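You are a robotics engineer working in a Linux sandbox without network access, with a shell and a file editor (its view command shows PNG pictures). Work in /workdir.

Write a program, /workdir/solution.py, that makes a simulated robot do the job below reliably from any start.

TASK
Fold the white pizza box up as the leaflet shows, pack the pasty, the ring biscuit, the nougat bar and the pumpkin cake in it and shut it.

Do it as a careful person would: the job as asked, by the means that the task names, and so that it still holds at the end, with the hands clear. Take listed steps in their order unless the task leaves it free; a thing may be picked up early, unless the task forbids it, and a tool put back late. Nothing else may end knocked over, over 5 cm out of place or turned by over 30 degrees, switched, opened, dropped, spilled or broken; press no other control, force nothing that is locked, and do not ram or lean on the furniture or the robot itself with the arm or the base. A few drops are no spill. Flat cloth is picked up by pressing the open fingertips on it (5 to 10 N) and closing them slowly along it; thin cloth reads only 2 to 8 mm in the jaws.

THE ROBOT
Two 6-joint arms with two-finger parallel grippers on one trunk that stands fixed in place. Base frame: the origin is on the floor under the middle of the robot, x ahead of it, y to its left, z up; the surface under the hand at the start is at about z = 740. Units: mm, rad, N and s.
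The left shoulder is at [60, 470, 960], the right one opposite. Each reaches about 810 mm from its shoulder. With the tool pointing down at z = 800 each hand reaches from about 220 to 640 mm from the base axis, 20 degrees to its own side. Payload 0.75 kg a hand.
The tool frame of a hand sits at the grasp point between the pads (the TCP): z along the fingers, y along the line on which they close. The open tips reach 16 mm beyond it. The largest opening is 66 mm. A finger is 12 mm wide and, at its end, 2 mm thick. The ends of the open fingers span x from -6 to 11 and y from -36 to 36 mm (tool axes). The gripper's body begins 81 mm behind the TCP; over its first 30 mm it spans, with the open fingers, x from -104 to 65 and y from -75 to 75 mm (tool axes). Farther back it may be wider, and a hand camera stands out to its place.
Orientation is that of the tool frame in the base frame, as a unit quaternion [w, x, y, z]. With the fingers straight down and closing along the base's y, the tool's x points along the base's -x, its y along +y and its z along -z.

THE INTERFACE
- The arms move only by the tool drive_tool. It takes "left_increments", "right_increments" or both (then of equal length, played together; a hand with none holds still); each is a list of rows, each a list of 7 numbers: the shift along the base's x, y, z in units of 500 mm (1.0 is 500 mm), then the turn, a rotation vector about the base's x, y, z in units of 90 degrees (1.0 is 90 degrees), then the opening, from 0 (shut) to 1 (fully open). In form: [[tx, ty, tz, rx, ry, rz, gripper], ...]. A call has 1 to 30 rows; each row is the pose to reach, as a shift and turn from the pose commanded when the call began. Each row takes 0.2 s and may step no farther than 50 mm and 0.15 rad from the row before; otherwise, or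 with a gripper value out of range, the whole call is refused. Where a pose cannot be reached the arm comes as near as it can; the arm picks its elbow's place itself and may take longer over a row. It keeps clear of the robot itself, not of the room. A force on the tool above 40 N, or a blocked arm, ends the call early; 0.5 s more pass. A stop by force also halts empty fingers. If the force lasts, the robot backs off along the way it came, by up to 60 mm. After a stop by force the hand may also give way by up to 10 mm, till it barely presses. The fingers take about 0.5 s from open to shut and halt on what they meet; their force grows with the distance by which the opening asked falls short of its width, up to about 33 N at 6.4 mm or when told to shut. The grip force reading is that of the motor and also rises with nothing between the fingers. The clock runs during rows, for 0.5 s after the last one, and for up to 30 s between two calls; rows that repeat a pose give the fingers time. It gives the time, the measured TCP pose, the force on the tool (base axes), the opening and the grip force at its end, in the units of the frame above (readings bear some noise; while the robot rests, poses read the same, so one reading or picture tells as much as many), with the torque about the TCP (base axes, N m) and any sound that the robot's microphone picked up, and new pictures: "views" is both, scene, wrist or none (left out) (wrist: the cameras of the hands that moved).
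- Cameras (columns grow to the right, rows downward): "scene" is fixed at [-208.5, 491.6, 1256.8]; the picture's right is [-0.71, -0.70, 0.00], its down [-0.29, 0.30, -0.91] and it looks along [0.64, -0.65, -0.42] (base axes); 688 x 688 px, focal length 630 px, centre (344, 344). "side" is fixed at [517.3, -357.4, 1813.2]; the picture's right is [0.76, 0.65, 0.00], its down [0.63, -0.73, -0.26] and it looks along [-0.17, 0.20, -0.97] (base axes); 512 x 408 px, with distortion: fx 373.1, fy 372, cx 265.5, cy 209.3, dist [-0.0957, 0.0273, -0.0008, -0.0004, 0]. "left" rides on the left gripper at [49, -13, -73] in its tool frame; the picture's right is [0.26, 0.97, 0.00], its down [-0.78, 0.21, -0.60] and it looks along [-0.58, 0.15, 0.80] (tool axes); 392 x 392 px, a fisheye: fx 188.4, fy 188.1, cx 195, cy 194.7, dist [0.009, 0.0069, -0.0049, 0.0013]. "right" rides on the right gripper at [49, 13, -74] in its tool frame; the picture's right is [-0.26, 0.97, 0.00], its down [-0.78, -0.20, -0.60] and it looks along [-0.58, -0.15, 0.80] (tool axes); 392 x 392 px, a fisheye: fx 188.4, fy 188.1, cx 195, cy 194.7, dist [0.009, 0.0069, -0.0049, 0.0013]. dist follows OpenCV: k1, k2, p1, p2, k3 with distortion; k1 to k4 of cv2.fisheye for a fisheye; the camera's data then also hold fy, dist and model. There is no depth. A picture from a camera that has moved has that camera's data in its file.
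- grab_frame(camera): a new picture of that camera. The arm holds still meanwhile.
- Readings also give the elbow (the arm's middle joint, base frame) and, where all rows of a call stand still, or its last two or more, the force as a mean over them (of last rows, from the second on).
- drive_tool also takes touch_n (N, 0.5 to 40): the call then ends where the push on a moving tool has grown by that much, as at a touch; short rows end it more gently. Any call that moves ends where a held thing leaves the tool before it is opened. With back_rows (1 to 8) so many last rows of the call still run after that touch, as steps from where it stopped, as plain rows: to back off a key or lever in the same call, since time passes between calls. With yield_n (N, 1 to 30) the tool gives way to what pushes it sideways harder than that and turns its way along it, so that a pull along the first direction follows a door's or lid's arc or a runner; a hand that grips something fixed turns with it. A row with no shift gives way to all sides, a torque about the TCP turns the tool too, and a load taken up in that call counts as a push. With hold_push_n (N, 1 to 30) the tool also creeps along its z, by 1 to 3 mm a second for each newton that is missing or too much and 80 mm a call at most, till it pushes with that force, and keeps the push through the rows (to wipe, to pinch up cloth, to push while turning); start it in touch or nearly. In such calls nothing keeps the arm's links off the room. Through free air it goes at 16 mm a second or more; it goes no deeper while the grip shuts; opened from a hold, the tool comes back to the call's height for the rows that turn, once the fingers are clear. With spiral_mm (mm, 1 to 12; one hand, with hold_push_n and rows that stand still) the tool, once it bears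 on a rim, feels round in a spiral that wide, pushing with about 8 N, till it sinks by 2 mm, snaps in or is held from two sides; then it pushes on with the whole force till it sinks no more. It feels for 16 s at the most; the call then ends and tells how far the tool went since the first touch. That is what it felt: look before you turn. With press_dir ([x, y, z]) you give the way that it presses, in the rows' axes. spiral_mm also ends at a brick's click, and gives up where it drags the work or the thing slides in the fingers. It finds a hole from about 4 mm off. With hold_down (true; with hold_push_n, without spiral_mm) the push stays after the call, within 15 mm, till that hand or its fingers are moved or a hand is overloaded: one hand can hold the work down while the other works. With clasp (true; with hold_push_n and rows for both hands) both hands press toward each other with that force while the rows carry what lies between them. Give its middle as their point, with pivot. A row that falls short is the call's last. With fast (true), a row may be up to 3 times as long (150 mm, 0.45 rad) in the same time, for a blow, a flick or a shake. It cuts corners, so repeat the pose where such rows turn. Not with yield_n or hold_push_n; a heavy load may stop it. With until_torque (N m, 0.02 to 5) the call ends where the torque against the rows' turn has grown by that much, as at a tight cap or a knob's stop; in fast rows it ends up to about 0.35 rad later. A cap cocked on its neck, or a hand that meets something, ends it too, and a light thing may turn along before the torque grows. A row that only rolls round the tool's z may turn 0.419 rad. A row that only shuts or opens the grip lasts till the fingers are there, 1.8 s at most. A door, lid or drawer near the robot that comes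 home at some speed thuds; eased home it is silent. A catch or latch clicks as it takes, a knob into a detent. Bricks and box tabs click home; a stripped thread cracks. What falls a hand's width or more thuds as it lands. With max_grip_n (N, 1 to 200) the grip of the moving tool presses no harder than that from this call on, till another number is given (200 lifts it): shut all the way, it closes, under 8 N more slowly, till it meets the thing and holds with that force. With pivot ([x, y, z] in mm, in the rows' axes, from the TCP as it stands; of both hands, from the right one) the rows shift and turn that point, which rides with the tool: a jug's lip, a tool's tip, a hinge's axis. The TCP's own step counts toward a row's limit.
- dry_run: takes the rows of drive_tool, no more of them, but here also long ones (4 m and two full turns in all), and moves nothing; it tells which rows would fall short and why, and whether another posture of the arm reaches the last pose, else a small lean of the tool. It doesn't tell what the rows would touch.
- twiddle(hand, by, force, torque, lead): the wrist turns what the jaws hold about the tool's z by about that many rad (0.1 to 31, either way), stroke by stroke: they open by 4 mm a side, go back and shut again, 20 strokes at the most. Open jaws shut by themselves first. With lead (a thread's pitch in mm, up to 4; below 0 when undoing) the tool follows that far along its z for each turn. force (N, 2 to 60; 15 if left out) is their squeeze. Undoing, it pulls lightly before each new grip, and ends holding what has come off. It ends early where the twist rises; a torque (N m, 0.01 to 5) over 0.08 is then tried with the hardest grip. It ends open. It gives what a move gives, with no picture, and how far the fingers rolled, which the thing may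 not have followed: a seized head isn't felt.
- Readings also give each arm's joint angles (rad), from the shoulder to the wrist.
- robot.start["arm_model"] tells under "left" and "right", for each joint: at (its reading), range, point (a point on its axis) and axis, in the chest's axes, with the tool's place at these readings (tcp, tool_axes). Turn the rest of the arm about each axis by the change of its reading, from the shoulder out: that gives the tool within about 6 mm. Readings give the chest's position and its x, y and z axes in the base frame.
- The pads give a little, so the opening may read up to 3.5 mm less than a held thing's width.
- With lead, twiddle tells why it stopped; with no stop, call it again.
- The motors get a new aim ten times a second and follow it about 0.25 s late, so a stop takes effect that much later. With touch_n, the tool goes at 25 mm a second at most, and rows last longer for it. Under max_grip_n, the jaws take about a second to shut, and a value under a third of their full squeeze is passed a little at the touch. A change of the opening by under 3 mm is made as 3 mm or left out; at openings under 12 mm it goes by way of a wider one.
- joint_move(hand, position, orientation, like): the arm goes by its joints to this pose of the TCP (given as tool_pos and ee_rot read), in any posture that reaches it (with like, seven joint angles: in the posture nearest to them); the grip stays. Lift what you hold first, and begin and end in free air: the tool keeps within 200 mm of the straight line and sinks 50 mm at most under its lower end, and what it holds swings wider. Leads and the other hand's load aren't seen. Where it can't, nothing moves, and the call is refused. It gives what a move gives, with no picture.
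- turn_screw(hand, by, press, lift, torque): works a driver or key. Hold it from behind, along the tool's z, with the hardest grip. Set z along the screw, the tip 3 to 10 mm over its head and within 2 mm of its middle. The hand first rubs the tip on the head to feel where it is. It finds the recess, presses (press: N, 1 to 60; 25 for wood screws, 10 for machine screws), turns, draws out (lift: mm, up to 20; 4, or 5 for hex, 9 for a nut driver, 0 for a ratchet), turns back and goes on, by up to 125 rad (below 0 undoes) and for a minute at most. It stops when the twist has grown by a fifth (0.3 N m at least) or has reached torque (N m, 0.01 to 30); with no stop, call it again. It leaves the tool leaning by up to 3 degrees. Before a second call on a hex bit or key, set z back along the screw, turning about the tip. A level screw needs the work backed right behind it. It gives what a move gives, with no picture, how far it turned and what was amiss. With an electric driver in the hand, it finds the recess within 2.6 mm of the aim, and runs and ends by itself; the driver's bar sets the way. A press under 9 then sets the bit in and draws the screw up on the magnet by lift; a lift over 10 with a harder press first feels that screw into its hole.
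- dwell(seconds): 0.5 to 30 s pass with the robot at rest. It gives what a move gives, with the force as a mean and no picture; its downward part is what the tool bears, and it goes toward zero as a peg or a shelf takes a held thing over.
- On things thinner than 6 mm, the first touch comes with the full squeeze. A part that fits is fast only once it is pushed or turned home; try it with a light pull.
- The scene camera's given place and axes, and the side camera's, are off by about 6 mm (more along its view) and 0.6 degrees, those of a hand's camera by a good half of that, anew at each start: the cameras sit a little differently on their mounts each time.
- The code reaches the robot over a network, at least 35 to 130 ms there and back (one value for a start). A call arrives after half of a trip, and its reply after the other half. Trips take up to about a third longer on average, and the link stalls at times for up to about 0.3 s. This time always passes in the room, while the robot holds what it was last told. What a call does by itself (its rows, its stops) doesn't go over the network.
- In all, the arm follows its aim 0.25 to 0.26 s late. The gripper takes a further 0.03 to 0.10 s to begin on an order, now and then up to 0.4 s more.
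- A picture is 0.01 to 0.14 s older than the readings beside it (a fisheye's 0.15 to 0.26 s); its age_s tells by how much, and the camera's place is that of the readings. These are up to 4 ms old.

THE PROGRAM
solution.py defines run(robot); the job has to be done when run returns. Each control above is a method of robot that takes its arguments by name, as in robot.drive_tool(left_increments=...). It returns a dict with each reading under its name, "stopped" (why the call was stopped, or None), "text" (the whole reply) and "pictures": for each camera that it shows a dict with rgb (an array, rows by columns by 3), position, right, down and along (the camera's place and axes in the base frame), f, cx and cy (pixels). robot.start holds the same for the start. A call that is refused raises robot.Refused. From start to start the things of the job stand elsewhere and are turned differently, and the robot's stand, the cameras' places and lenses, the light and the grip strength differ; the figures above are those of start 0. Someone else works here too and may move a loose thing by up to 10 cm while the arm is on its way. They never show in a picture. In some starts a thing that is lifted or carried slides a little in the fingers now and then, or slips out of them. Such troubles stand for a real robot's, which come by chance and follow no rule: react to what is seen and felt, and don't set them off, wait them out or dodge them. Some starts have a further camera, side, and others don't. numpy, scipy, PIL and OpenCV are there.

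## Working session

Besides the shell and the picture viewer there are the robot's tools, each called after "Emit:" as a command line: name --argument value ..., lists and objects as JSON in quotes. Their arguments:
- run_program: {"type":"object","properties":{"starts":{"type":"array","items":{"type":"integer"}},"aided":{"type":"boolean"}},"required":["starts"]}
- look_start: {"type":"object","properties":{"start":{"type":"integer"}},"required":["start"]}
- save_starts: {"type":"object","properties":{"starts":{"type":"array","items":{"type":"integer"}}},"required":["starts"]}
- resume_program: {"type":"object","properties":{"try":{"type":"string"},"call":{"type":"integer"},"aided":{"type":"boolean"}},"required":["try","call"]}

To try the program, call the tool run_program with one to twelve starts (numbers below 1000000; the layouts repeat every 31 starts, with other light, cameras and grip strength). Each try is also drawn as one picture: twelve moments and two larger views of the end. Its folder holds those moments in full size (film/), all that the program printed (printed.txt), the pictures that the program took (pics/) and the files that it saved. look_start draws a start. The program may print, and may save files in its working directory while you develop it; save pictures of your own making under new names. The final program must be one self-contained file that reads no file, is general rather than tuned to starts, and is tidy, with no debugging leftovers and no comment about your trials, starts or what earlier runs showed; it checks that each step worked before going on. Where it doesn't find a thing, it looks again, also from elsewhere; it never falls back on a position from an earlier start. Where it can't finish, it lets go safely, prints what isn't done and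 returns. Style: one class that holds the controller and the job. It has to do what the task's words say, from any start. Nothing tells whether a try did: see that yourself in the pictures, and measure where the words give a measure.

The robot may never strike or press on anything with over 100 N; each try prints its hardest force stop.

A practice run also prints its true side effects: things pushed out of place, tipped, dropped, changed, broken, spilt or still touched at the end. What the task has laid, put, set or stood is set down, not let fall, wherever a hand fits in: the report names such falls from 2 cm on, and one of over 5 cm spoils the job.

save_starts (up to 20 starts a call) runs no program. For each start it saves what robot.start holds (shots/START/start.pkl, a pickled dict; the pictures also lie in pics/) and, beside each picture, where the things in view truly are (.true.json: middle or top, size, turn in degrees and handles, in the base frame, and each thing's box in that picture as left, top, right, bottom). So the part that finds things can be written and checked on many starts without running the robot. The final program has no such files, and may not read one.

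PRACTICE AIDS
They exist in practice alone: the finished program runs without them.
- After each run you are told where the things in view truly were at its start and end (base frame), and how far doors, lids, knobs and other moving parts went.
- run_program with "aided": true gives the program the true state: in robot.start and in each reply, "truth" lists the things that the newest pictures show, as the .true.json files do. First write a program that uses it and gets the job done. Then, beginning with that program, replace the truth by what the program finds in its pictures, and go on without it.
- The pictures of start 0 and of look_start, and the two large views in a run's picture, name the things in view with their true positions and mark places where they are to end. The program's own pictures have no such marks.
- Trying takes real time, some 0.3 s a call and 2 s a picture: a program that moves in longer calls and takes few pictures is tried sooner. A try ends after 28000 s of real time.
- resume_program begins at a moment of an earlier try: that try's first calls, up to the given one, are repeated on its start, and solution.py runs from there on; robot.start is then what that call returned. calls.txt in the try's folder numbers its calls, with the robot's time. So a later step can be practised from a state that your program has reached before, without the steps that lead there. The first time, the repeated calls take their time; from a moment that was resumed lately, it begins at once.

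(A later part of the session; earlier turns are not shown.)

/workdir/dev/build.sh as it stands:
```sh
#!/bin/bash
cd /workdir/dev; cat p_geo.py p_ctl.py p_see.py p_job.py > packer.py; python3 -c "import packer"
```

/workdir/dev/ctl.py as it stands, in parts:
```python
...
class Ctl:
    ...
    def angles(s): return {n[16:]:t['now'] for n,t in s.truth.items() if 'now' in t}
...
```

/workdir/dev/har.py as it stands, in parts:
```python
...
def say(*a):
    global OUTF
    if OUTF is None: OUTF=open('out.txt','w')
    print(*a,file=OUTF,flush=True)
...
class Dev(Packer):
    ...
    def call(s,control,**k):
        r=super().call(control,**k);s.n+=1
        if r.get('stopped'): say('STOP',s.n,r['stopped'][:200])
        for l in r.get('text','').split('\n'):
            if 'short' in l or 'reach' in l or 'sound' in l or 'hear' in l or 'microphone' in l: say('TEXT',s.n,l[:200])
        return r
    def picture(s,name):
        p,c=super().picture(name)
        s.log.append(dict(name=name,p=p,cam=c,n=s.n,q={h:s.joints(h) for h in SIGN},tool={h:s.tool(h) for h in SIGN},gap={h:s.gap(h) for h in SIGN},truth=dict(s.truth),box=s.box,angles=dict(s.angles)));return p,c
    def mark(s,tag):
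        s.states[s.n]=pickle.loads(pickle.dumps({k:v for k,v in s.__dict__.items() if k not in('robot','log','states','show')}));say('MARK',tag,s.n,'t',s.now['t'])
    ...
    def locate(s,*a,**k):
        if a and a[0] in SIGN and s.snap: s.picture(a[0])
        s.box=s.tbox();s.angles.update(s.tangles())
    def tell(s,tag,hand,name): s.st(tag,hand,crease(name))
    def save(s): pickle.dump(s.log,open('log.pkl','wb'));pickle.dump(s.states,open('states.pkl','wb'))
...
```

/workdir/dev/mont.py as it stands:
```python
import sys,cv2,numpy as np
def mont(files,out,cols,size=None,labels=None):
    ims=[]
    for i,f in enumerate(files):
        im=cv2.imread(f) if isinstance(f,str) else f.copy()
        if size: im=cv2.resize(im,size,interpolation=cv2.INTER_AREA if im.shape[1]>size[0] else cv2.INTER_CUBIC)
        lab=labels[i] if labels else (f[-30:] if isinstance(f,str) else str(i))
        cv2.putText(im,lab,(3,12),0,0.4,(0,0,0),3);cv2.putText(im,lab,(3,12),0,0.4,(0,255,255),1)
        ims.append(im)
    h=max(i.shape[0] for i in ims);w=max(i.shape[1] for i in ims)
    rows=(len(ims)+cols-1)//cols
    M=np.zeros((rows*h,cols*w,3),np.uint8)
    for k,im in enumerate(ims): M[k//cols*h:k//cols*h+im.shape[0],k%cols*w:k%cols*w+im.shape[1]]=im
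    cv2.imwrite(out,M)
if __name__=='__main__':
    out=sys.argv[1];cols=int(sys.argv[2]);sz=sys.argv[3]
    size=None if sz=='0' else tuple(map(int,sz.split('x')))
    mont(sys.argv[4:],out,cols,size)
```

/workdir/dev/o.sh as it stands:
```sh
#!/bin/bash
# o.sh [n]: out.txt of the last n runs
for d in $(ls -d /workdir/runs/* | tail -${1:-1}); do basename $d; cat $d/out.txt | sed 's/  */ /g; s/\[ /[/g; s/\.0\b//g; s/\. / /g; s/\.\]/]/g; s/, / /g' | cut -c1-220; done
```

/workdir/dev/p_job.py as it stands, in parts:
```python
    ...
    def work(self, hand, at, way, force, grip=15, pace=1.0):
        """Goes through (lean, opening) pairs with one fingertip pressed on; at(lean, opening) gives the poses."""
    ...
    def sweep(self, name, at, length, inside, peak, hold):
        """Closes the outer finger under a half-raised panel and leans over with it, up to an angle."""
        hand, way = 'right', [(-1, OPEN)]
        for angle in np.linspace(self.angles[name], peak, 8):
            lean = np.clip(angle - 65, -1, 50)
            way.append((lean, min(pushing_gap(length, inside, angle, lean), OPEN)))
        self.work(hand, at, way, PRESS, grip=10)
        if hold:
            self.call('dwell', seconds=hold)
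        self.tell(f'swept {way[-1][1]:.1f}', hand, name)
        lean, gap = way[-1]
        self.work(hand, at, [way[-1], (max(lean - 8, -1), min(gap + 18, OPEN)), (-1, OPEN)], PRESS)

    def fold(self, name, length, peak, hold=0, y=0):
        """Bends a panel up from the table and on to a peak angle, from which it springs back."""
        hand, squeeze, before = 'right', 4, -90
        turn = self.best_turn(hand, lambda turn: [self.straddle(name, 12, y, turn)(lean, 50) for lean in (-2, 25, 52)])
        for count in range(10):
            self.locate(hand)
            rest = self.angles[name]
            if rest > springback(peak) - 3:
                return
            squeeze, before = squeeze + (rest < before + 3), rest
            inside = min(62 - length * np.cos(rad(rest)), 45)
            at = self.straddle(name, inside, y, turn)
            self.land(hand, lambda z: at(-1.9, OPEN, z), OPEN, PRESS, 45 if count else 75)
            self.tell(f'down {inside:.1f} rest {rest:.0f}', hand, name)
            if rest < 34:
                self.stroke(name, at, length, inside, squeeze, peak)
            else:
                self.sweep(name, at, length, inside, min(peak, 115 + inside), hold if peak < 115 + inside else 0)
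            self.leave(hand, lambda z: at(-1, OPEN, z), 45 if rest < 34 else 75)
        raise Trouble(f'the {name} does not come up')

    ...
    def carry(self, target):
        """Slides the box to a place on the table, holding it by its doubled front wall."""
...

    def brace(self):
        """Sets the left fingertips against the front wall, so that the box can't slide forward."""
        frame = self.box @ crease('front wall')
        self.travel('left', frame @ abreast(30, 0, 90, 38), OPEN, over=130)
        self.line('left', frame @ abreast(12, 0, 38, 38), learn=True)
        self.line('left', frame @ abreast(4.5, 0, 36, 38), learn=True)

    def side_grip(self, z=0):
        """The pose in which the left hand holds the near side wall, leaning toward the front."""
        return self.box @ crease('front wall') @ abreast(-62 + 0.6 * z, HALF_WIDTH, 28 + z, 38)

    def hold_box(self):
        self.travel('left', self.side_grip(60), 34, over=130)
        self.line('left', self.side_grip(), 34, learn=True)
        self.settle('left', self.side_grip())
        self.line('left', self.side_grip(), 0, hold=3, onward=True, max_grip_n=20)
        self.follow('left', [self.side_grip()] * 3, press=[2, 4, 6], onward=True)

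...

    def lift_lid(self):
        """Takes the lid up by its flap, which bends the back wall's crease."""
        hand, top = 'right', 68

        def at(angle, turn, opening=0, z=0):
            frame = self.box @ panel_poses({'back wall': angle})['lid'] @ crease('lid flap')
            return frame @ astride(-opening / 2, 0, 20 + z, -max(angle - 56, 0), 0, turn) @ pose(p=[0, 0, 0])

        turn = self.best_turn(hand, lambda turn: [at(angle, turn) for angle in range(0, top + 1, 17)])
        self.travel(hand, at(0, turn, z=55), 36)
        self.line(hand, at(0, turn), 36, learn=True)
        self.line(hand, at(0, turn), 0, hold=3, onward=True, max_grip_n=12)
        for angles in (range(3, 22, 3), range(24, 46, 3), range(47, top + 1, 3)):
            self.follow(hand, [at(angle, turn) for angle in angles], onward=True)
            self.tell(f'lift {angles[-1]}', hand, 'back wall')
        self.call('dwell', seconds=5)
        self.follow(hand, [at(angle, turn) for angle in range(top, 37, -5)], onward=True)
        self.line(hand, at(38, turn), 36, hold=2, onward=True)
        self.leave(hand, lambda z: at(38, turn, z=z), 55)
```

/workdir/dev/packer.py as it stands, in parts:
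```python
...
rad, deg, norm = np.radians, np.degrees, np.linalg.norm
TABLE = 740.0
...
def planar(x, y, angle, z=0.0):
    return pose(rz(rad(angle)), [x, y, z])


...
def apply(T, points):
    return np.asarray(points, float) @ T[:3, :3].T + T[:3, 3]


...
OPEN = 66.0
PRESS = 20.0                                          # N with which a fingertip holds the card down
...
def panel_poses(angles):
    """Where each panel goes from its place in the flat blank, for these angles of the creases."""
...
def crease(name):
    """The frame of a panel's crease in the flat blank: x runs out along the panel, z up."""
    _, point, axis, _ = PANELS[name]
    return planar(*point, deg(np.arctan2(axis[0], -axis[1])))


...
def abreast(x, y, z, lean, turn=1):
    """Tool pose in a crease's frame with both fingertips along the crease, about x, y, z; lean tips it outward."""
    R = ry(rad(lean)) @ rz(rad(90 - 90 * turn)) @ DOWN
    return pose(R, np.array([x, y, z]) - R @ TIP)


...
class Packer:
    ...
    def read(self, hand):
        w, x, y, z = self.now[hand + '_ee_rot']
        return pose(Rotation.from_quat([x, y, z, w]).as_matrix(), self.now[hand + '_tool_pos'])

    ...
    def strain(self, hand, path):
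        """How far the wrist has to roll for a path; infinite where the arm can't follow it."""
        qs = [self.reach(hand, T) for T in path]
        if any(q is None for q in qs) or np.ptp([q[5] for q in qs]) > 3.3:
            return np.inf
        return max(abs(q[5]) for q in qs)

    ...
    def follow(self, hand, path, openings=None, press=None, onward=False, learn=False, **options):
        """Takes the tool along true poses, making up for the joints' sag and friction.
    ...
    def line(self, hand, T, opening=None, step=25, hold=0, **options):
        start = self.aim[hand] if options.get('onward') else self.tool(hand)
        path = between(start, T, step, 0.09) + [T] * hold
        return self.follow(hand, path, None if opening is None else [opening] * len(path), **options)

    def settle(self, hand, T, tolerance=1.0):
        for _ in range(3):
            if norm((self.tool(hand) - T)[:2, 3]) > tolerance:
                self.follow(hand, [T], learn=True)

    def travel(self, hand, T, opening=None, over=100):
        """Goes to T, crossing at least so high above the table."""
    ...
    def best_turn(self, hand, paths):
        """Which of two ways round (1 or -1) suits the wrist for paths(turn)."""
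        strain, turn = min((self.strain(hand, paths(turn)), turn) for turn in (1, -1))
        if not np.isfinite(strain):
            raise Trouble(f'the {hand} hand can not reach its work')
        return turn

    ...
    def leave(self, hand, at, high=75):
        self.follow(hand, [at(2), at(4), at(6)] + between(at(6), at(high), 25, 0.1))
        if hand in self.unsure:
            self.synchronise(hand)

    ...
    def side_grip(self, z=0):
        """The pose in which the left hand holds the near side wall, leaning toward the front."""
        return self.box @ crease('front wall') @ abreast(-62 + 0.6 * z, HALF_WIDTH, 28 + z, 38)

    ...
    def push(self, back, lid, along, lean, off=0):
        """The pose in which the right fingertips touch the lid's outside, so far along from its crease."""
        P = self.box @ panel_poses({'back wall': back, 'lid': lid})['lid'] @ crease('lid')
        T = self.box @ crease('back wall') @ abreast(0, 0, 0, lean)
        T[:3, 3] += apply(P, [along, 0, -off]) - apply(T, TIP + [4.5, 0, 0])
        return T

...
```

Emit:
resume_program --try "076_start1" --call 425 --aided true

```text
start 1: the program ran to its end; ended at 888 s after 13 calls; force stops 0; side effects: bake box flap is still touched; bake box right side is still touched; picture: runs/077_start1/film.png
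truly, at the start (base frame, mm): white pizza box middle [369.0, -197.0, 741.0], turned 172.0 degrees; pasty middle [497.0, 80.0, 754.0], turned -160.0 degrees; white pizza box inside top [369.0, -199.0, 742.0], turned 172.0 degrees; ring biscuit middle [487.0, 157.0, 753.0], turned -164.0 degrees; nougat bar middle [452.0, 218.0, 753.0], turned -167.0 degrees; pumpkin cake middle [446.0, 276.0, 754.0], turned -162.0 degrees; white pizza box front wall middle [385.0, -77.0, 741.0], turned to -0.0 degrees (shut 90.0, open 0.0); white pizza box wall top middle [389.0, -49.0, 741.0], turned to -0.0 degrees (shut 90.0, open 0.0); white pizza box right front ear middle [270.0, -61.0, 741.0], turned to -0.0 degrees (shut 90.0, open 0.0); white pizza box inner wall middle [393.0, -22.0, 741.0], turned to 0.0 degrees (shut 90.0, open 0.0); baking sheet middle [470.0, 175.0, 744.0], turned -164.0 degrees; white pizza box right side middle [253.0, -181.0, 741.0], turned to 0.0 degrees (shut 90.0, open 0.0); white pizza box left front ear middle [501.0, -92.0, 741.0], turned to -0.0 degrees (shut 90.0, open 0.0); white pizza box left side middle [484.0, -213.0, 741.0], turned to 0.0 degrees (shut 90.0, open 0.0); white pizza box back wall middle [352.0, -317.0, 741.0], turned to -0.0 degrees (shut 90.0, open 0.0); white pizza box right back ear middle [237.0, -301.0, 741.0], turned to 0.0 degrees (shut 90.0, open 0.0)
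truly, at the end (base frame, mm): white pizza box middle [390.0, -210.0, 744.0], turned -176.0 degrees; pasty middle [497.0, 80.0, 754.0], turned -160.0 degrees; white pizza box inside top [391.0, -211.0, 745.0], turned -176.0 degrees; ring biscuit middle [487.0, 157.0, 753.0], turned -164.0 degrees; nougat bar middle [452.0, 218.0, 753.0], turned -167.0 degrees; pumpkin cake middle [446.0, 276.0, 754.0], turned -162.0 degrees; white pizza box lid flap middle [408.0, -452.0, 921.0], turned to 75.8 degrees (shut 90.0, open 0.0); white pizza box right side middle [299.0, -216.0, 769.0], turned to 88.8 degrees (shut 90.0, open 0.0); white pizza box inner wall middle [384.0, -120.0, 768.0], turned to 92.5 degrees (shut 90.0, open 0.0); white pizza box wall top middle [383.0, -116.0, 792.0], turned to 86.7 degrees (shut 90.0, open 0.0); white pizza box lid middle [405.0, -409.0, 833.0], turned to 35.9 degrees (shut 90.0, open 0.0); white pizza box front wall middle [383.0, -114.0, 767.0], turned to 89.4 degrees (shut 90.0, open 0.0); white pizza box right lid wing middle [317.0, -402.0, 848.0], turned to 89.6 degrees (shut 90.0, open 0.0); white pizza box left lid wing middle [495.0, -389.0, 848.0], turned to 79.0 degrees (shut 90.0, open 0.0); white pizza box right back ear middle [333.0, -313.0, 772.0], turned to 76.5 degrees (shut 90.0, open 0.0); white pizza box left front ear middle [446.0, -112.0, 767.0], turned to 89.6 degrees (shut 90.0, open 0.0)
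truly, parts that move: white pizza box front wall turns from 90 (shut) to 0 (open) degrees: -0 at the start, -0 to 89.4 on the way, 89.4 at the end; white pizza box wall top turns from 90 (shut) to 0 (open) degrees: -0 at the start, -0 to 86.7 on the way, 86.7 at the end; white pizza box right front ear turns from 90 (shut) to 0 (open) degrees: -0 at the start, -0 to -0 on the way, -0 at the end; white pizza box inner wall turns from 90 (shut) to 0 (open) degrees: 0 at the start, 0 to 92.5 on the way, 92.5 at the end; white pizza box right side turns from 90 (shut) to 0 (open) degrees: 0 at the start, 0 to 89.1 on the way, 88.8 at the end; white pizza box left front ear turns from 90 (shut) to 0 (open) degrees: -0 at the start, -0 to 89.6 on the way, 89.6 at the end; white pizza box left side turns from 90 (shut) to 0 (open) degrees: 0 at the start, 0 to 89 on the way, 89 at the end; white pizza box back wall turns from 90 (shut) to 0 (open) degrees: -0 at the start, -0 to -0 on the way, -0 at the end
```

```bash
cd /workdir; dev/o.sh
```

```text
077_start1
MARK grip 428 t 872.6
5 5 [230.2 -0.2 41.3] [231.8 -0.2 41.3] g 1.6 16.5 F [2 0 -2] K-0? L2 P84 box [390 -208.6] 4
 [('' 741) ('lid' 744)] [-0.5 0.9 6.7]
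10 10 [227.3 0.6 61.7] [228.9 0.6 61.7] g 1.6 16.9 F [2 -0 -1] K-0? L5 P79 box [390 -208.3] 4
 [('' 742) ('lid' 747)] [0.3 -2.1 7.2]
14 12 [223.3 -0.3 77.1] [224.9 -0.3 77.1] g 1.6 17.3 F [4 -0 -2] K-0? L7 P76 box [390 -208.6] 4
 [('' 742) ('lid' 749)] [0.5 -2.1 7.8]
18 12 [217 -0.6 92 ] [218.6 -0.6 92.2] g 1.6 17 F [1 -1 -2] K-0? L9 P76 box [389.9 -209.1] 4
 [('' 742) ('lid' 751)] [0.9 -1.5 7.6]
22 12 [209.7 -0.2 108 ] [211.2 -0.2 108.3] g 1.6 17.4 F [1 -1 -1] K-0? L14 P75 box [390 -208.3] 4
 [('' 742) ('lid' 752)] [1.7 -1.7 7.2]
26 12 [201.5 -1.1 121.3] [203.1 -1.1 121.7] g 1.6 17.2 F [3 1 -2] K-0? L18 P74 box [390 -208.1] 4
 [('' 742) ('lid' 752)] [0.9 -1.8 6.1]
30 12 [191.6 -0.6 134.9] [193.1 -0.6 135.3] g 1.6 16.7 F [-0 1 -3] K-0? L22 P73 box [390 -208.6] 4
 [('' 742) ('lid' 753)] [2.3 -2.5 8.2]
36 10 [174.6 -1.2 154.8] [176.1 -1.2 155.5] g 1.6 16.5 F [-2 1 -4] K-0? L28 P72 box [390 -208.8] 4
 [('' 742) ('lid' 755)] [0 -0.5 8.5]
45 5 [146.9 -1.8 179.2] [148.2 -1.8 180.3] g 1.6 17 F [-0 3 -3] K-0? L36 P76 box [390 -210.1] 4
 [('' 744) ('lid' 760)] [0.4 -1.1 9.6]
['white pizza box' 'pasty' 'white pizza box inside' 'ring biscuit' 'nougat bar' 'pumpkin cake' 'white pizza box lid flap' 'white pizza box right side' 'white pizza box inner wall' 'white pizza box wall top' 'white pizza 
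```

```bash
cd /workdir
cat > solution.py <<'E'
import sys; sys.path.insert(0,'/workdir/dev')
from har import *
@main
def run(robot):
    c=Dev(robot,('076_start1',425));h='right';c.show=('P','L','K','Rw','Rb','Lb')
    c.follow('left',[c.side_grip()]*3,press=[8,10,12],onward=True)
    def at(angle,lean,turn=1,z=0):
        T=c.box@crease('back wall')@abreast(0,0,0,-lean,turn)
        T[:3,3]=apply(c.box@panel_poses({'back wall':angle})['lid'],[-87.1,-184,25])-z*T[:3,2]
        return T
    turn = c.best_turn(h, lambda turn: [at(angle,min(angle,35), turn) for angle in range(0, 80, 15)]);say(turn,[c.strain(h,[at(0,0,t),at(75,35,t)]) for t in(1,-1)])
    turn=1
    c.travel(h, at(0,0, turn, z=55), 34)
    c.line(h, at(0,0, turn), 34, learn=True);c.settle(h,at(0,0,turn))
    c.line(h, at(0,0, turn), 0, hold=3, onward=True, max_grip_n=14)
    c.mark('grip');c.picture('right')
    W='white pizza box'
    for a,lean in((8,4),(16,8),(24,14),(35,22),(45,28),(55,32),(65,35),(75,38)):
        c.line(h,at(a,lean,turn),onward=True,step=4)
        c.tell(f'{a} {lean}',h,'back wall');say('   ',[(k[16:],v.get('pivot',v['centre'])[2]) for k,v in c.fresh.items() if k in(W,W+' lid',W+' back wall')],c.now['left_force'])
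    c.call('dwell',seconds=5);c.mark('top')
    c.follow(h,[at(a,min(a-12,38),turn) for a in range(75,44,-5)],onward=True)
    c.line(h,at(45,33,turn),34,hold=2,onward=True);c.leave(h,lambda z:at(45,33,turn,z),60);c.picture('right');c.tell('free',h,'back wall');c.mark('raised')
    say('   ',[(k[16:],v.get('pivot',v['centre'])[2]) for k,v in c.fresh.items() if k in(W,W+' lid',W+' back wall')],c.now['left_force'])
E
```

```text
(no output)
```

Emit:
resume_program --try "076_start1" --call 425 --aided true

```text
start 1: the program ran to its end; ended at 908 s after 21 calls; force stops 0; side effects: bake box right side is still touched; picture: runs/078_start1/film.png
truly, at the start (base frame, mm): white pizza box middle [369.0, -197.0, 741.0], turned 172.0 degrees; pasty middle [497.0, 80.0, 754.0], turned -160.0 degrees; white pizza box inside top [369.0, -199.0, 742.0], turned 172.0 degrees; ring biscuit middle [487.0, 157.0, 753.0], turned -164.0 degrees; nougat bar middle [452.0, 218.0, 753.0], turned -167.0 degrees; pumpkin cake middle [446.0, 276.0, 754.0], turned -162.0 degrees; white pizza box front wall middle [385.0, -77.0, 741.0], turned to -0.0 degrees (shut 90.0, open 0.0); white pizza box wall top middle [389.0, -49.0, 741.0], turned to -0.0 degrees (shut 90.0, open 0.0); white pizza box right front ear middle [270.0, -61.0, 741.0], turned to -0.0 degrees (shut 90.0, open 0.0); white pizza box inner wall middle [393.0, -22.0, 741.0], turned to 0.0 degrees (shut 90.0, open 0.0); baking sheet middle [470.0, 175.0, 744.0], turned -164.0 degrees; white pizza box right side middle [253.0, -181.0, 741.0], turned to 0.0 degrees (shut 90.0, open 0.0); white pizza box left front ear middle [501.0, -92.0, 741.0], turned to -0.0 degrees (shut 90.0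, open 0.0); white pizza box left side middle [484.0, -213.0, 741.0], turned to 0.0 degrees (shut 90.0, open 0.0); white pizza box back wall middle [352.0, -317.0, 741.0], turned to -0.0 degrees (shut 90.0, open 0.0); white pizza box right back ear middle [237.0, -301.0, 741.0], turned to 0.0 degrees (shut 90.0, open 0.0)
truly, at the end (base frame, mm): white pizza box middle [389.0, -205.0, 741.0], turned -177.0 degrees; pasty middle [497.0, 80.0, 754.0], turned -160.0 degrees; white pizza box inside top [389.0, -207.0, 742.0], turned -177.0 degrees; ring biscuit middle [487.0, 157.0, 753.0], turned -164.0 degrees; nougat bar middle [452.0, 218.0, 753.0], turned -167.0 degrees; pumpkin cake middle [446.0, 276.0, 754.0], turned -162.0 degrees; white pizza box right side middle [298.0, -211.0, 767.0], turned to 88.9 degrees (shut 90.0, open 0.0); white pizza box right lid wing middle [314.0, -417.0, 833.0], turned to 89.4 degrees (shut 90.0, open 0.0); white pizza box inner wall middle [384.0, -116.0, 768.0], turned to 98.0 degrees (shut 90.0, open 0.0); white pizza box wall top middle [384.0, -112.0, 792.0], turned to 81.1 degrees (shut 90.0, open 0.0); white pizza box front wall middle [383.0, -110.0, 767.0], turned to 89.5 degrees (shut 90.0, open 0.0); white pizza box right back ear middle [331.0, -306.0, 767.0], turned to 81.4 degrees (shut 90.0, open 0.0); white pizza box lid middle [402.0, -421.0, 815.0], turned to 15.0 degrees (shut 90.0, open 0.0); white pizza box back wall middle [396.0, -324.0, 751.0], turned to 21.9 degrees (shut 90.0, open 0.0); white pizza box left front ear middle [446.0, -109.0, 767.0], turned to 89.9 degrees (shut 90.0, open 0.0); white pizza box left back ear middle [459.0, -298.0, 767.0], turned to 80.8 degrees (shut 90.0, open 0.0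)
truly, parts that move: white pizza box front wall turns from 90 (shut) to 0 (open) degrees: -0 at the start, -0 to 89.5 on the way, 89.5 at the end; white pizza box wall top turns from 90 (shut) to 0 (open) degrees: -0 at the start, -0 to 86.7 on the way, 81.1 at the end; white pizza box right front ear turns from 90 (shut) to 0 (open) degrees: -0 at the start, -0 to -0 on the way, -0 at the end; white pizza box inner wall turns from 90 (shut) to 0 (open) degrees: 0 at the start, 0 to 98 on the way, 98 at the end; white pizza box right side turns from 90 (shut) to 0 (open) degrees: 0 at the start, 0 to 89.1 on the way, 88.9 at the end; white pizza box left front ear turns from 90 (shut) to 0 (open) degrees: -0 at the start, -0 to 89.9 on the way, 89.9 at the end; white pizza box left side turns from 90 (shut) to 0 (open) degrees: 0 at the start, 0 to 89 on the way, 89 at the end; white pizza box back wall turns from 90 (shut) to 0 (open) degrees: -0 at the start, -0 to 62.5 on the way, 21.9 at the end
```

```bash
cd /workdir; dev/o.sh
```

```text
078_start1
-1 [np.float64(2.626827299037763) np.float64(1.3602395951678796)]
MARK grip 432 t 881.3
8 4 [84.8 -85.2 20.2] [84.8 -86.8 20.2] g 1.6 13.9 F [-1 -1 -5] Lb79 Rb74 K9 L-4 Rw90 P88 box [389 -208.3] 4
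 [('' 741) ('lid' 749) ('back wall' 741)] [0.5 -1 11.5]
16 8 [80.8 -88 30.9] [80.8 -86.4 30.9] g 1.6 14 F [2 -1 -6] Lb79 Rb75 K13 L2 Rw90 P88 box [389 -208.6] 4
 [('' 742) ('lid' 754) ('back wall' 742)] [-0.6 -0.2 12.8]
24 14 [76.1 -86.1 41.9] [76.2 -87.7 41.9] g 1.6 14.7 F [-1 -4 -6] Lb79 Rb76 K14 L9 Rw90 P88 box [388.8 -209.4] 3
 [('' 743) ('lid' 759) ('back wall' 746)] [-2 2.9 15.7]
35 22 [67.4 -86.4 54.7] [67.4 -88 54.7] g 1.6 14 F [1 -4 -4] Lb79 Rb77 K16 L22 Rw90 P88 box [389 -209.3] 4
 [('' 745) ('lid' 766) ('back wall' 750)] [-0.5 3.6 15.8]
45 28 [56.3 -87.6 64.1] [56.3 -86 64.1] g 1.6 14.1 F [-0 -6 -4] Lb79 Rb78 K18 L35 Rw90 P88 box [389 -209] 4
 [('' 747) ('lid' 771) ('back wall' 752)] [-0.8 4.4 14.8]
55 32 [46.5 -87.9 71.5] [46.5 -86.3 71.5] g 1.6 14.3 F [-1 -10 -4] Lb80 Rb80 K21 L43 Rw90 P88 box [389 -209.1] 4
 [('' 748) ('lid' 777) ('back wall' 755)] [-1.6 6.6 16.1]
65 35 [31.3 -86.3 75.5] [31.3 -87.9 75.5] g 1.6 14.7 F [-0 -1 -2] Lb86 Rb86 K47 L25 Rw90 P88 box [389 -205.8] 3
 [('' 742) ('lid' 780) ('back wall' 743)] [1 -2.1 8.8]
75 38 [18.9 -87.5 80.6] [18.9 -85.9 80.6] g 1.6 14 F [-4 -8 4] Lb87 Rb87 K62 L14 Rw90 P88 box [389 -204.6] 3
 [('' 741) ('lid' 786) ('back wall' 741)] [0.7 0.5 11.9]
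MARK top 442 t 901.3
free [23.3 -70.1 117.4] [23.4 -103.7 117 ] g 33.6 0 F [1 1 -2] Lb81 Rb81 K22 L15 Rw89 P88 box [389 -205.3] 4
MARK raised 446 t 907.6
 [('' 741) ('lid' 760) ('back wall' 741)] [0.8 -0.8 10.9]
```

```bash
cd /workdir
cat > solution.py <<'E'
import sys; sys.path.insert(0,'/workdir/dev')
from har import *
@main
def run(robot):
    c=Dev(robot,('078_start1',446));h='right';c.show=('P','L','K','Rw','Lw','Rb','Lb');c.locate()
    F=c.box@crease('back wall');W='white pizza box'
    c.travel(h,F@abreast(260,0,190,45),60,over=230)
    c.line(h,F@abreast(235,0,100,45))
    c.follow(h,[F@abreast(x,0,z,45) for x,z in((215,102),(195,110),(175,120),(155,131),(135,143),(115,154))])
    c.tell('edge',h,'back wall')
    last=np.array([30,66,150,45.])
    def go(*to):
        nonlocal last
        n=int(np.max(np.abs(last-to)/[4,4,12,5]))+1
        c.follow(h,[c.push(k,f-k,s,l) for k,f,s,l in np.linspace(last,to,n+1)[1:]],onward=True);last=np.array(to,float)
        c.tell(f'{to}',h,'back wall')
    go(32,92,140,45);c.picture('scene');c.picture('right')
    go(36,96,60,45);go(45,100,30,45);go(60,100,24,45);go(75,100,22,45);go(93,105,22,45);c.mark('K up');c.picture('right')
    go(95,125,24,40);c.picture('right');c.mark('125')
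E
```

```text
(no output)
```

Emit:
resume_program --try "078_start1" --call 446 --aided true

```text
start 1: the program ran to its end; ended at 931 s after 14 calls; force stops 0; side effects: bake box lid is still touched; bake box right side is still touched; picture: runs/079_start1/film.png
truly, at the start (base frame, mm): white pizza box middle [369.0, -197.0, 741.0], turned 172.0 degrees; pasty middle [497.0, 80.0, 754.0], turned -160.0 degrees; white pizza box inside top [369.0, -199.0, 742.0], turned 172.0 degrees; ring biscuit middle [487.0, 157.0, 753.0], turned -164.0 degrees; nougat bar middle [452.0, 218.0, 753.0], turned -167.0 degrees; pumpkin cake middle [446.0, 276.0, 754.0], turned -162.0 degrees; white pizza box front wall middle [385.0, -77.0, 741.0], turned to -0.0 degrees (shut 90.0, open 0.0); white pizza box wall top middle [389.0, -49.0, 741.0], turned to -0.0 degrees (shut 90.0, open 0.0); white pizza box right front ear middle [270.0, -61.0, 741.0], turned to -0.0 degrees (shut 90.0, open 0.0); white pizza box inner wall middle [393.0, -22.0, 741.0], turned to 0.0 degrees (shut 90.0, open 0.0); baking sheet middle [470.0, 175.0, 744.0], turned -164.0 degrees; white pizza box right side middle [253.0, -181.0, 741.0], turned to 0.0 degrees (shut 90.0, open 0.0); white pizza box left front ear middle [501.0, -92.0, 741.0], turned to -0.0 degrees (shut 90.0, open 0.0); white pizza box left side middle [484.0, -213.0, 741.0], turned to 0.0 degrees (shut 90.0, open 0.0); white pizza box back wall middle [352.0, -317.0, 741.0], turned to -0.0 degrees (shut 90.0, open 0.0); white pizza box right back ear middle [237.0, -301.0, 741.0], turned to 0.0 degrees (shut 90.0, open 0.0)
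truly, at the end (base frame, mm): white pizza box middle [389.0, -205.0, 741.0], turned -176.0 degrees; pasty middle [497.0, 80.0, 754.0], turned -160.0 degrees; white pizza box inside top [389.0, -206.0, 742.0], turned -176.0 degrees; ring biscuit middle [487.0, 157.0, 753.0], turned -164.0 degrees; nougat bar middle [452.0, 218.0, 753.0], turned -167.0 degrees; pumpkin cake middle [446.0, 276.0, 754.0], turned -162.0 degrees; white pizza box right side middle [298.0, -211.0, 767.0], turned to 88.8 degrees (shut 90.0, open 0.0); white pizza box back wall middle [395.0, -300.0, 767.0], turned to 90.5 degrees (shut 90.0, open 0.0); white pizza box lid middle [392.0, -243.0, 863.0], turned to 38.1 degrees (shut 90.0, open 0.0); white pizza box right back ear middle [331.0, -302.0, 767.0], turned to 90.0 degrees (shut 90.0, open 0.0); white pizza box left back ear middle [459.0, -293.0, 767.0], turned to 90.0 degrees (shut 90.0, open 0.0); white pizza box right lid wing middle [303.0, -231.0, 854.0], turned to 89.4 degrees (shut 90.0, open 0.0); white pizza box inner wall middle [384.0, -115.0, 768.0], turned to 98.0 degrees (shut 90.0, open 0.0); white pizza box wall top middle [384.0, -112.0, 792.0], turned to 81.1 degrees (shut 90.0, open 0.0); white pizza box front wall middle [383.0, -109.0, 767.0], turned to 89.5 degrees (shut 90.0, open 0.0); white pizza box left lid wing middle [482.0, -220.0, 854.0], turned to 79.0 degrees (shut 90.0, open 0.0)
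truly, parts that move: white pizza box front wall turns from 90 (shut) to 0 (open) degrees: -0 at the start, -0 to 89.5 on the way, 89.5 at the end; white pizza box wall top turns from 90 (shut) to 0 (open) degrees: -0 at the start, -0 to 86.7 on the way, 81.1 at the end; white pizza box right front ear turns from 90 (shut) to 0 (open) degrees: -0 at the start, -0 to -0 on the way, -0 at the end; white pizza box inner wall turns from 90 (shut) to 0 (open) degrees: 0 at the start, 0 to 98 on the way, 98 at the end; white pizza box right side turns from 90 (shut) to 0 (open) degrees: 0 at the start, 0 to 89.1 on the way, 88.8 at the end; white pizza box left front ear turns from 90 (shut) to 0 (open) degrees: -0 at the start, -0 to -0 on the way, -0 at the end; white pizza box left side turns from 90 (shut) to 0 (open) degrees: 0 at the start, 0 to 89 on the way, 88.7 at the end; white pizza box back wall turns from 90 (shut) to 0 (open) degrees: -0 at the start, -0 to 90.5 on the way, 90.5 at the end
```

```bash
cd /workdir; dev/o.sh
```

```text
079_start1
edge [114.8 -31.3 152.6] [114.9 28.5 152.2] g 59.8 0 F [2 -1 -1] Lb81? Rb82 K26 L38 Lw79 Rw89 P88 box [389 -205.3] 4
(32 92 140 45) [42 -31.4 165.5] [42.4 28.4 165.2] g 59.8 0 F [-1 -0 -2] Lb81? Rb87 K55 L31 Lw79 Rw89 P88 box [389 -205.3] 4
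(36 96 60 45) [38.9 27.1 87.8] [39 -32.7 88.4] g 59.8 0.1 F [-1 -0 0] Lb87 Rb87 K55 L30 Lw79 Rw89 P88? box [389 -205.3] 4
(45 100 30 45) [35.7 -32 63.3] [35.9 27.8 62.7] g 59.8 0 F [-2 -1 0] Lb87 Rb87 K56 L28 Lw79 Rw89 P88? box [389 -205.3] 4
(60 100 24 45) [25.8 -31.5 65.3] [25.9 28.3 64.9] g 59.8 0.1 F [3 -2 -2] Lb88 Rb88 K64 L28 Lw79 Rw89 P88? box [389 -205.3] 4
(75 100 22 45) [13.8 -30.6 69.6] [13.9 29.2 69.3] g 59.8 0.2 F [-0 -2 -0] Lb88 Rb88 K74 L28 Lw79 Rw89 P88? box [389 -205.3] 4
(93 105 22 45) [-4.6 -31.4 70.8] [-4.1 28.1 70.1] g 59.5 0.1 F [-0 -1 -1] Lb89 Rb89 K88 L28 Lw79 Rw89 P88? box [389 -205.3] 4
MARK K up 457 t 928.6
(95 125 24 40) [-12.5 -30.3 69.7] [-12.3 29.5 69.9] g 59.8 0.7 F [-1 -1 -1] Lb90 Rb90 K90 L38 Lw79 Rw89 P88? box [389 -205] 4
MARK 125 460 t 930.8
```

```bash
cd /workdir; cat > solution.py <<'E'
import sys; sys.path.insert(0,'/workdir/dev')
from har import *
@main
def run(robot):
    c=Dev(robot,('079_start1',460));h='right';c.show=('P','L','K','Rw','Lw','Rb','Lb');c.locate()
    F=c.box@crease('back wall');FF=c.box@crease('front wall')
    last=np.array([95,125,24,40.])
    def go(*to,press=None):
        nonlocal last
        n=int(np.max(np.abs(last-to)/[4,3,8,5]))+1
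        c.follow(h,[c.push(k,f-k,s,l) for k,f,s,l in np.linspace(last,to,n+1)[1:]],onward=True,press=press);last=np.array(to,float)
        c.tell(f'{to}',h,'back wall')
    c.follow('left',[c.side_grip()]*3,press=[8,4,0],onward=True)
    c.line('left',c.side_grip(),34,hold=2,onward=True)
    c.follow('left',[c.side_grip(z) for z in(10,25,40)]+[FF@abreast(x,y,z,40) for x,y,z in((-10,85,72),(20,70,74),(30,35,70),(30,0,66))])
    c.line('left',FF@abreast(14,0,42,40),60);c.picture('left');c.tell('left off',h,'back wall');c.mark('left off')
    go(94,135,30,38);go(93,145,40,35);go(92,155,60,32);go(91,163,90,30);c.picture('left');c.mark('163');go(90,168,120,28);c.picture('left');go(90,170,130,28,press=3);c.picture('left');c.mark('170')
E
```

```text
(no output)
```

Emit:
resume_program --try "079_start1" --call 460 --aided true

```text
start 1: the program ran to its end; ended at 947 s after 14 calls; force stops 1, the hardest at 40 N; side effects: bake box front is still touched; bake box lid is still touched; picture: runs/080_start1/film.png
truly, at the start (base frame, mm): white pizza box middle [369.0, -197.0, 741.0], turned 172.0 degrees; pasty middle [497.0, 80.0, 754.0], turned -160.0 degrees; white pizza box inside top [369.0, -199.0, 742.0], turned 172.0 degrees; ring biscuit middle [487.0, 157.0, 753.0], turned -164.0 degrees; nougat bar middle [452.0, 218.0, 753.0], turned -167.0 degrees; pumpkin cake middle [446.0, 276.0, 754.0], turned -162.0 degrees; white pizza box front wall middle [385.0, -77.0, 741.0], turned to -0.0 degrees (shut 90.0, open 0.0); white pizza box wall top middle [389.0, -49.0, 741.0], turned to -0.0 degrees (shut 90.0, open 0.0); white pizza box right front ear middle [270.0, -61.0, 741.0], turned to -0.0 degrees (shut 90.0, open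 0.0); white pizza box inner wall middle [393.0, -22.0, 741.0], turned to 0.0 degrees (shut 90.0, open 0.0); baking sheet middle [470.0, 175.0, 744.0], turned -164.0 degrees; white pizza box right side middle [253.0, -181.0, 741.0], turned to 0.0 degrees (shut 90.0, open 0.0); white pizza box left front ear middle [501.0, -92.0, 741.0], turned to -0.0 degrees (shut 90.0, open 0.0); white pizza box left side middle [484.0, -213.0, 741.0], turned to 0.0 degrees (shut 90.0, open 0.0); white pizza box back wall middle [352.0, -317.0, 741.0], turned to -0.0 degrees (shut 90.0, open 0.0); white pizza box right back ear middle [237.0, -301.0, 741.0], turned to 0.0 degrees (shut 90.0, open 0.0)
truly, at the end (base frame, mm): white pizza box middle [421.0, -160.0, 741.0], turned -178.0 degrees; pasty middle [497.0, 80.0, 754.0], turned -160.0 degrees; white pizza box inside top [421.0, -162.0, 742.0], turned -178.0 degrees; ring biscuit middle [487.0, 157.0, 753.0], turned -164.0 degrees; nougat bar middle [452.0, 218.0, 753.0], turned -167.0 degrees; pumpkin cake middle [446.0, 276.0, 754.0], turned -162.0 degrees; white pizza box front wall middle [419.0, -65.0, 767.0], turned to 90.5 degrees (shut 90.0, open 0.0); white pizza box wall top middle [419.0, -68.0, 792.0], turned to 81.2 degrees (shut 90.0, open 0.0); white pizza box inner wall middle [419.0, -71.0, 768.0], turned to 97.9 degrees (shut 90.0, open 0.0); white pizza box back wall middle [424.0, -255.0, 767.0], turned to 90.7 degrees (shut 90.0, open 0.0); white pizza box lid middle [423.0, -197.0, 862.0], turned to 38.5 degrees (shut 90.0, open 0.0); white pizza box right back ear middle [360.0, -251.0, 767.0], turned to 97.7 degrees (shut 90.0, open 0.0); white pizza box left back ear middle [488.0, -247.0, 767.0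], turned to 98.2 degrees (shut 90.0, open 0.0); white pizza box right lid wing middle [335.0, -182.0, 853.0], turned to 89.3 degrees (shut 90.0, open 0.0); white pizza box left lid wing middle [514.0, -177.0, 853.0], turned to 77.4 degrees (shut 90.0, open 0.0); white pizza box right side middle [330.0, -163.0, 767.0], turned to 88.8 degrees (shut 90.0, open 0.0)
truly, parts that move: white pizza box front wall turns from 90 (shut) to 0 (open) degrees: -0 at the start, -0 to 90.5 on the way, 90.5 at the end; white pizza box wall top turns from 90 (shut) to 0 (open) degrees: -0 at the start, -0 to 81.2 on the way, 81.2 at the end; white pizza box right front ear turns from 90 (shut) to 0 (open) degrees: -0 at the start, -0 to -0 on the way, -0 at the end; white pizza box inner wall turns from 90 (shut) to 0 (open) degrees: 0 at the start, 0 to 98 on the way, 97.9 at the end; white pizza box right side turns from 90 (shut) to 0 (open) degrees: 0 at the start, 0 to 88.9 on the way, 88.8 at the end; white pizza box left front ear turns from 90 (shut) to 0 (open) degrees: -0 at the start, -0 to 90.9 on the way, 90.8 at the end; white pizza box left side turns from 90 (shut) to 0 (open) degrees: 0 at the start, 0 to 88.7 on the way, 88.7 at the end; white pizza box back wall turns from 90 (shut) to 0 (open) degrees: -0 at the start, -0 to 91.6 on the way, 90.7 at the end
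```

```bash
cd /workdir; dev/o.sh
```

```text
080_start1
left off [-8.7 -30.3 70.7] [-8.6 29.5 71.1] g 59.8 0.8 F [-0 -1 1] Lb90 Rb90 K90 L31 Lw79 Rw89 P88? box [390 -200.7] 4
MARK left off 465 t 937.4
(94 135 30 38) [-12.7 30 73 ] [-12.5 -29.8 72.7] g 59.8 0.1 F [4 -1 -2] Lb90 Rb90 K90 L35 Lw79 Rw89 P88? box [392 -198] 3
(93 145 40 35) [-16.1 29.8 74.3] [-15.8 -30 73.7] g 59.8 0 F [1 -7 -0] Lb90 Rb90 K91 L39 Lw79 Rw89 P88? box [392.7 -195.3] 3
(92 155 60 32) [-18.7 29.9 78.5] [-17.6 -29.9 76.6] g 59.8 0.5 F [-1 -18 4] Lb105 Rb104 K91 L39 Lw79 Rw89 P88? box [396.3 -187.3] 3
(91 163 90 30) [-17.4 -30 75.3] [-17.1 30.1 77.2] g 60.2 1.2 F [-1 -33 9] Lb127 Rb128 K92 L38 Lw78 Rw89 P88? box [406 -178.3] 2
MARK 163 470 t 944.6
STOP 471 stopped in row 4 (right hand): the arm was blocked (hand on something outside); the commanded pose is now the measured one
(90 168 120 28) [-15.9 -29.8 75.5] [-11.9 29.5 78.4] g 59.5 0.1 F [4 -1 3] Lb101 Rb101 K91 L38 Lw78 Rw89 P88? box [421.7 -175.7] 3
STOP 473 stopped in row 3 (right hand): the force on the tool passed its limit at 40 N (the readings are from after the stop); the commanded pose is now the measured one
(90 170 130 28) [-15.4 -30 75.2] [-11.3 29.3 76.7] g 59.5 0 F [4 -0 4] Lb102 Rb102 K91 L38 Lw77 Rw89 P88? box [421.3 -160 ] 2
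MARK 170 474 t 947.3
```

```bash
cd /workdir; ls runs/080_start1/film runs/079_start1/pics runs/080_start1/pics; python3 dev/mont.py dev/m2.png 2 0 $(ls runs/080_start1/film/* | tail -2)
```

```text
runs/079_start1/pics:
512_right.json
512_right.png
518_scene.json
518_scene.png
519_right.json
519_right.png
525_right.json
525_right.png
527_right.json
527_right.png

runs/080_start1/film:
00_908s.png
01_908s.png
02_908s.png
03_908s.png
04_908s.png
05_908s.png
06_947s.png
07_947s.png
08_947s.png
09_947s.png
10_947s.png
11_947s.png

runs/080_start1/pics:
528_right.json
528_right.png
533_left.json
533_left.png
538_left.json
538_left.png
540_left.json
540_left.png
542_left.json
542_left.png
```

View /workdir/dev/m2.png

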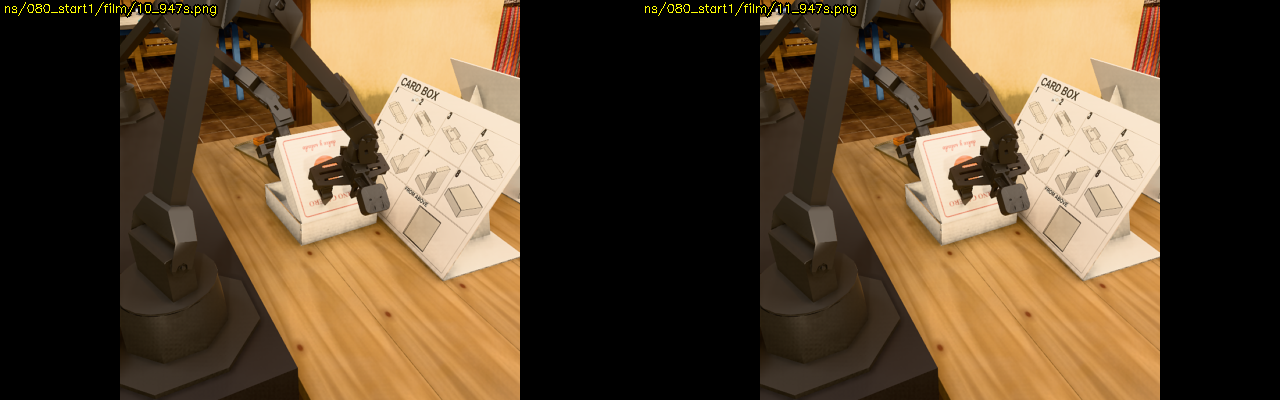

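```bash
cd /workdir; python3 -c "
from PIL import Image
a=Image.open('runs/080_start1/pics/533_left.png').resize((784,784),Image.LANCZOS);b=Image.open('runs/080_start1/pics/538_left.png').resize((784,784),Image.LANCZOS)
m=Image.new('RGB',(1568,560));m.paste(a,(0,0));m.paste(b,(784,0));m.save('dev/m2.png')"
```

```text
(no output)
```

View /workdir/dev/m2.png

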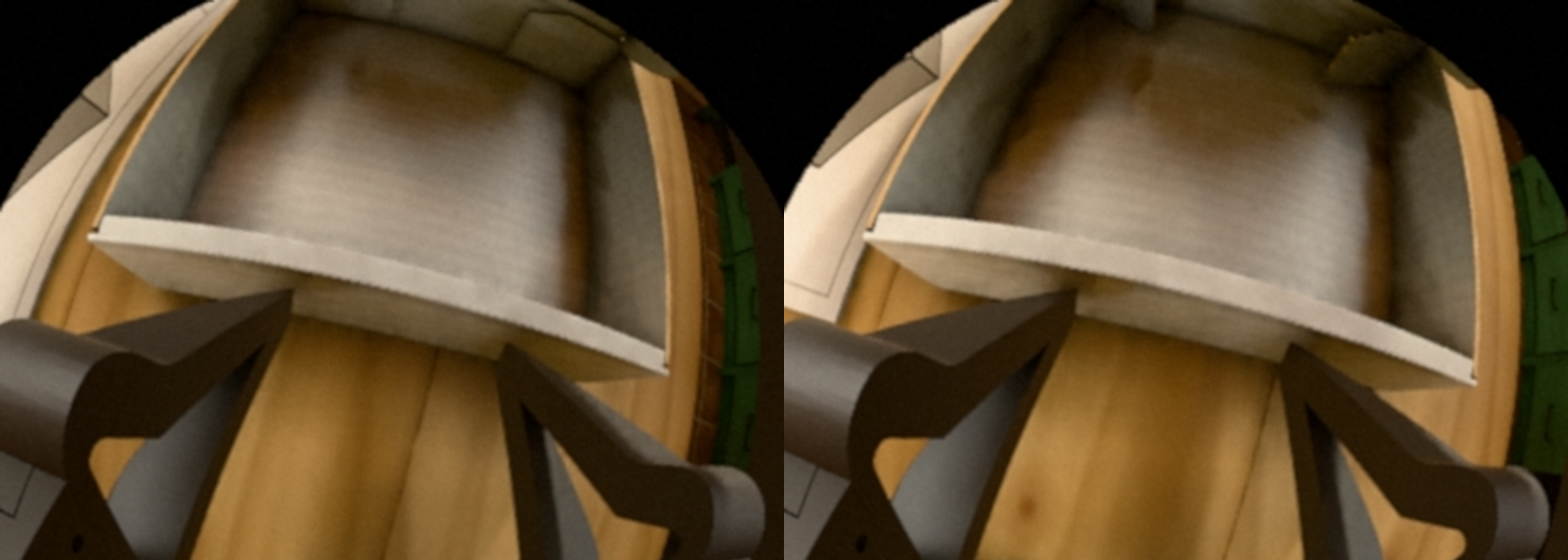

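```bash
cd /workdir
python3 - <<'E'
s=open('dev/p_job.py').read()
s=s.replace("""        for angle in np.linspace(self.angles[name], peak, 8):
            lean = np.clip(angle - 65, -1, 50)
""","""        for angle in np.linspace(self.angles[name], peak, 8):
            lean = np.interp(angle, [64, 103, 145, 172], [-1, 38, 38, 20])
""")
s=s.replace("""        self.work(hand, at, [way[-1], (max(lean - 8, -1), min(gap + 18, OPEN)), (-1, OPEN)], PRESS)
""","""        self.work(hand, at, [way[-1], (np.interp(peak, [72, 111], [-1, 34]), min(gap + 18, OPEN)), (-1, OPEN)], PRESS)
""")
s=s.replace("""            inside = min(62 - length * np.cos(rad(rest)), 45)
""","""            inside = min(62 - length * np.cos(rad(rest)), length - 2, 45)
            enough = peak <= 115 + inside or inside > length - 7
""")
s=s.replace("min(peak, 115 + inside), hold if peak < 115 + inside else 0)","peak if enough else 115 + inside, hold * enough)")
s=s[:s.index("    def brace(self):")]+s[s.index("    def side_grip(self"):s.index("    def lift_lid(self):")]+'''    def raise_back(self):
        """Lifts the lid by a wing, close to its crease, which bends the back wall up."""
        hand = 'right'

        def at(angle, lean, z=0, forward=0):
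            T = self.box @ crease('back wall') @ abreast(0, 0, 0, -lean)
            T[:3, 3] = apply(self.box @ planar(0, forward, 0) @ panel_poses({'back wall': angle})['lid'],
                             [-87.1, -177, 24]) - z * T[:3, 2]
            return T

        self.travel(hand, at(0, 0, 55), 34)
        self.line(hand, at(0, 0), 34, learn=True)
        self.settle(hand, at(0, 0))
        self.line(hand, at(0, 0), 0, hold=3, onward=True, max_grip_n=18)
        for angle, lean, forward in ((10, 3, 2), (20, 8, 5), (32, 16, 7), (45, 25, 6), (60, 33, 3), (75, 38, 0)):
            self.line(hand, at(angle, lean, 0, forward), onward=True, step=4)
            self.tell(f'{angle}', hand, 'back wall')
        self.call('dwell', seconds=3)
        self.follow(hand, [at(angle, min(angle - 12, 38)) for angle in range(75, 44, -5)], onward=True)
        self.line(hand, at(45, 33), 34, hold=2, onward=True)
        self.leave(hand, partial(at, 45, 33), 60)
'''
s=s.replace("press=[2, 4, 6], onward=True)","press=[6, 12, 18], onward=True)")
open('dev/p_job.py','w').write(s)
E
dev/build.sh
cat > solution.py <<'E'
import sys; sys.path.insert(0,'/workdir/dev')
from har import *
@main
def run(robot):
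    c=Dev(robot,('074_start1',288));h='right';c.show=('Lw','Rw','P','L','K')
    c.fold('left lid wing',43.9,168,4);c.picture('right');c.mark('Lw')
    c.locate(h);c.carry(planar(405,-205,5,TABLE));c.picture('right');c.tell('carried',h,'front wall');c.mark('moved')
    c.fold('right lid wing',43.9,168,4);c.picture('right');c.mark('Rw')
    c.fold('lid flap',42,125,0);c.picture('right');c.mark('P');c.tell('end',h,'front wall')
    c.hold_box();c.locate(h);c.mark('held');c.raise_back();c.picture('right');c.tell('end',h,'back wall');c.mark('raised')
E
```

```text
(no output)
```

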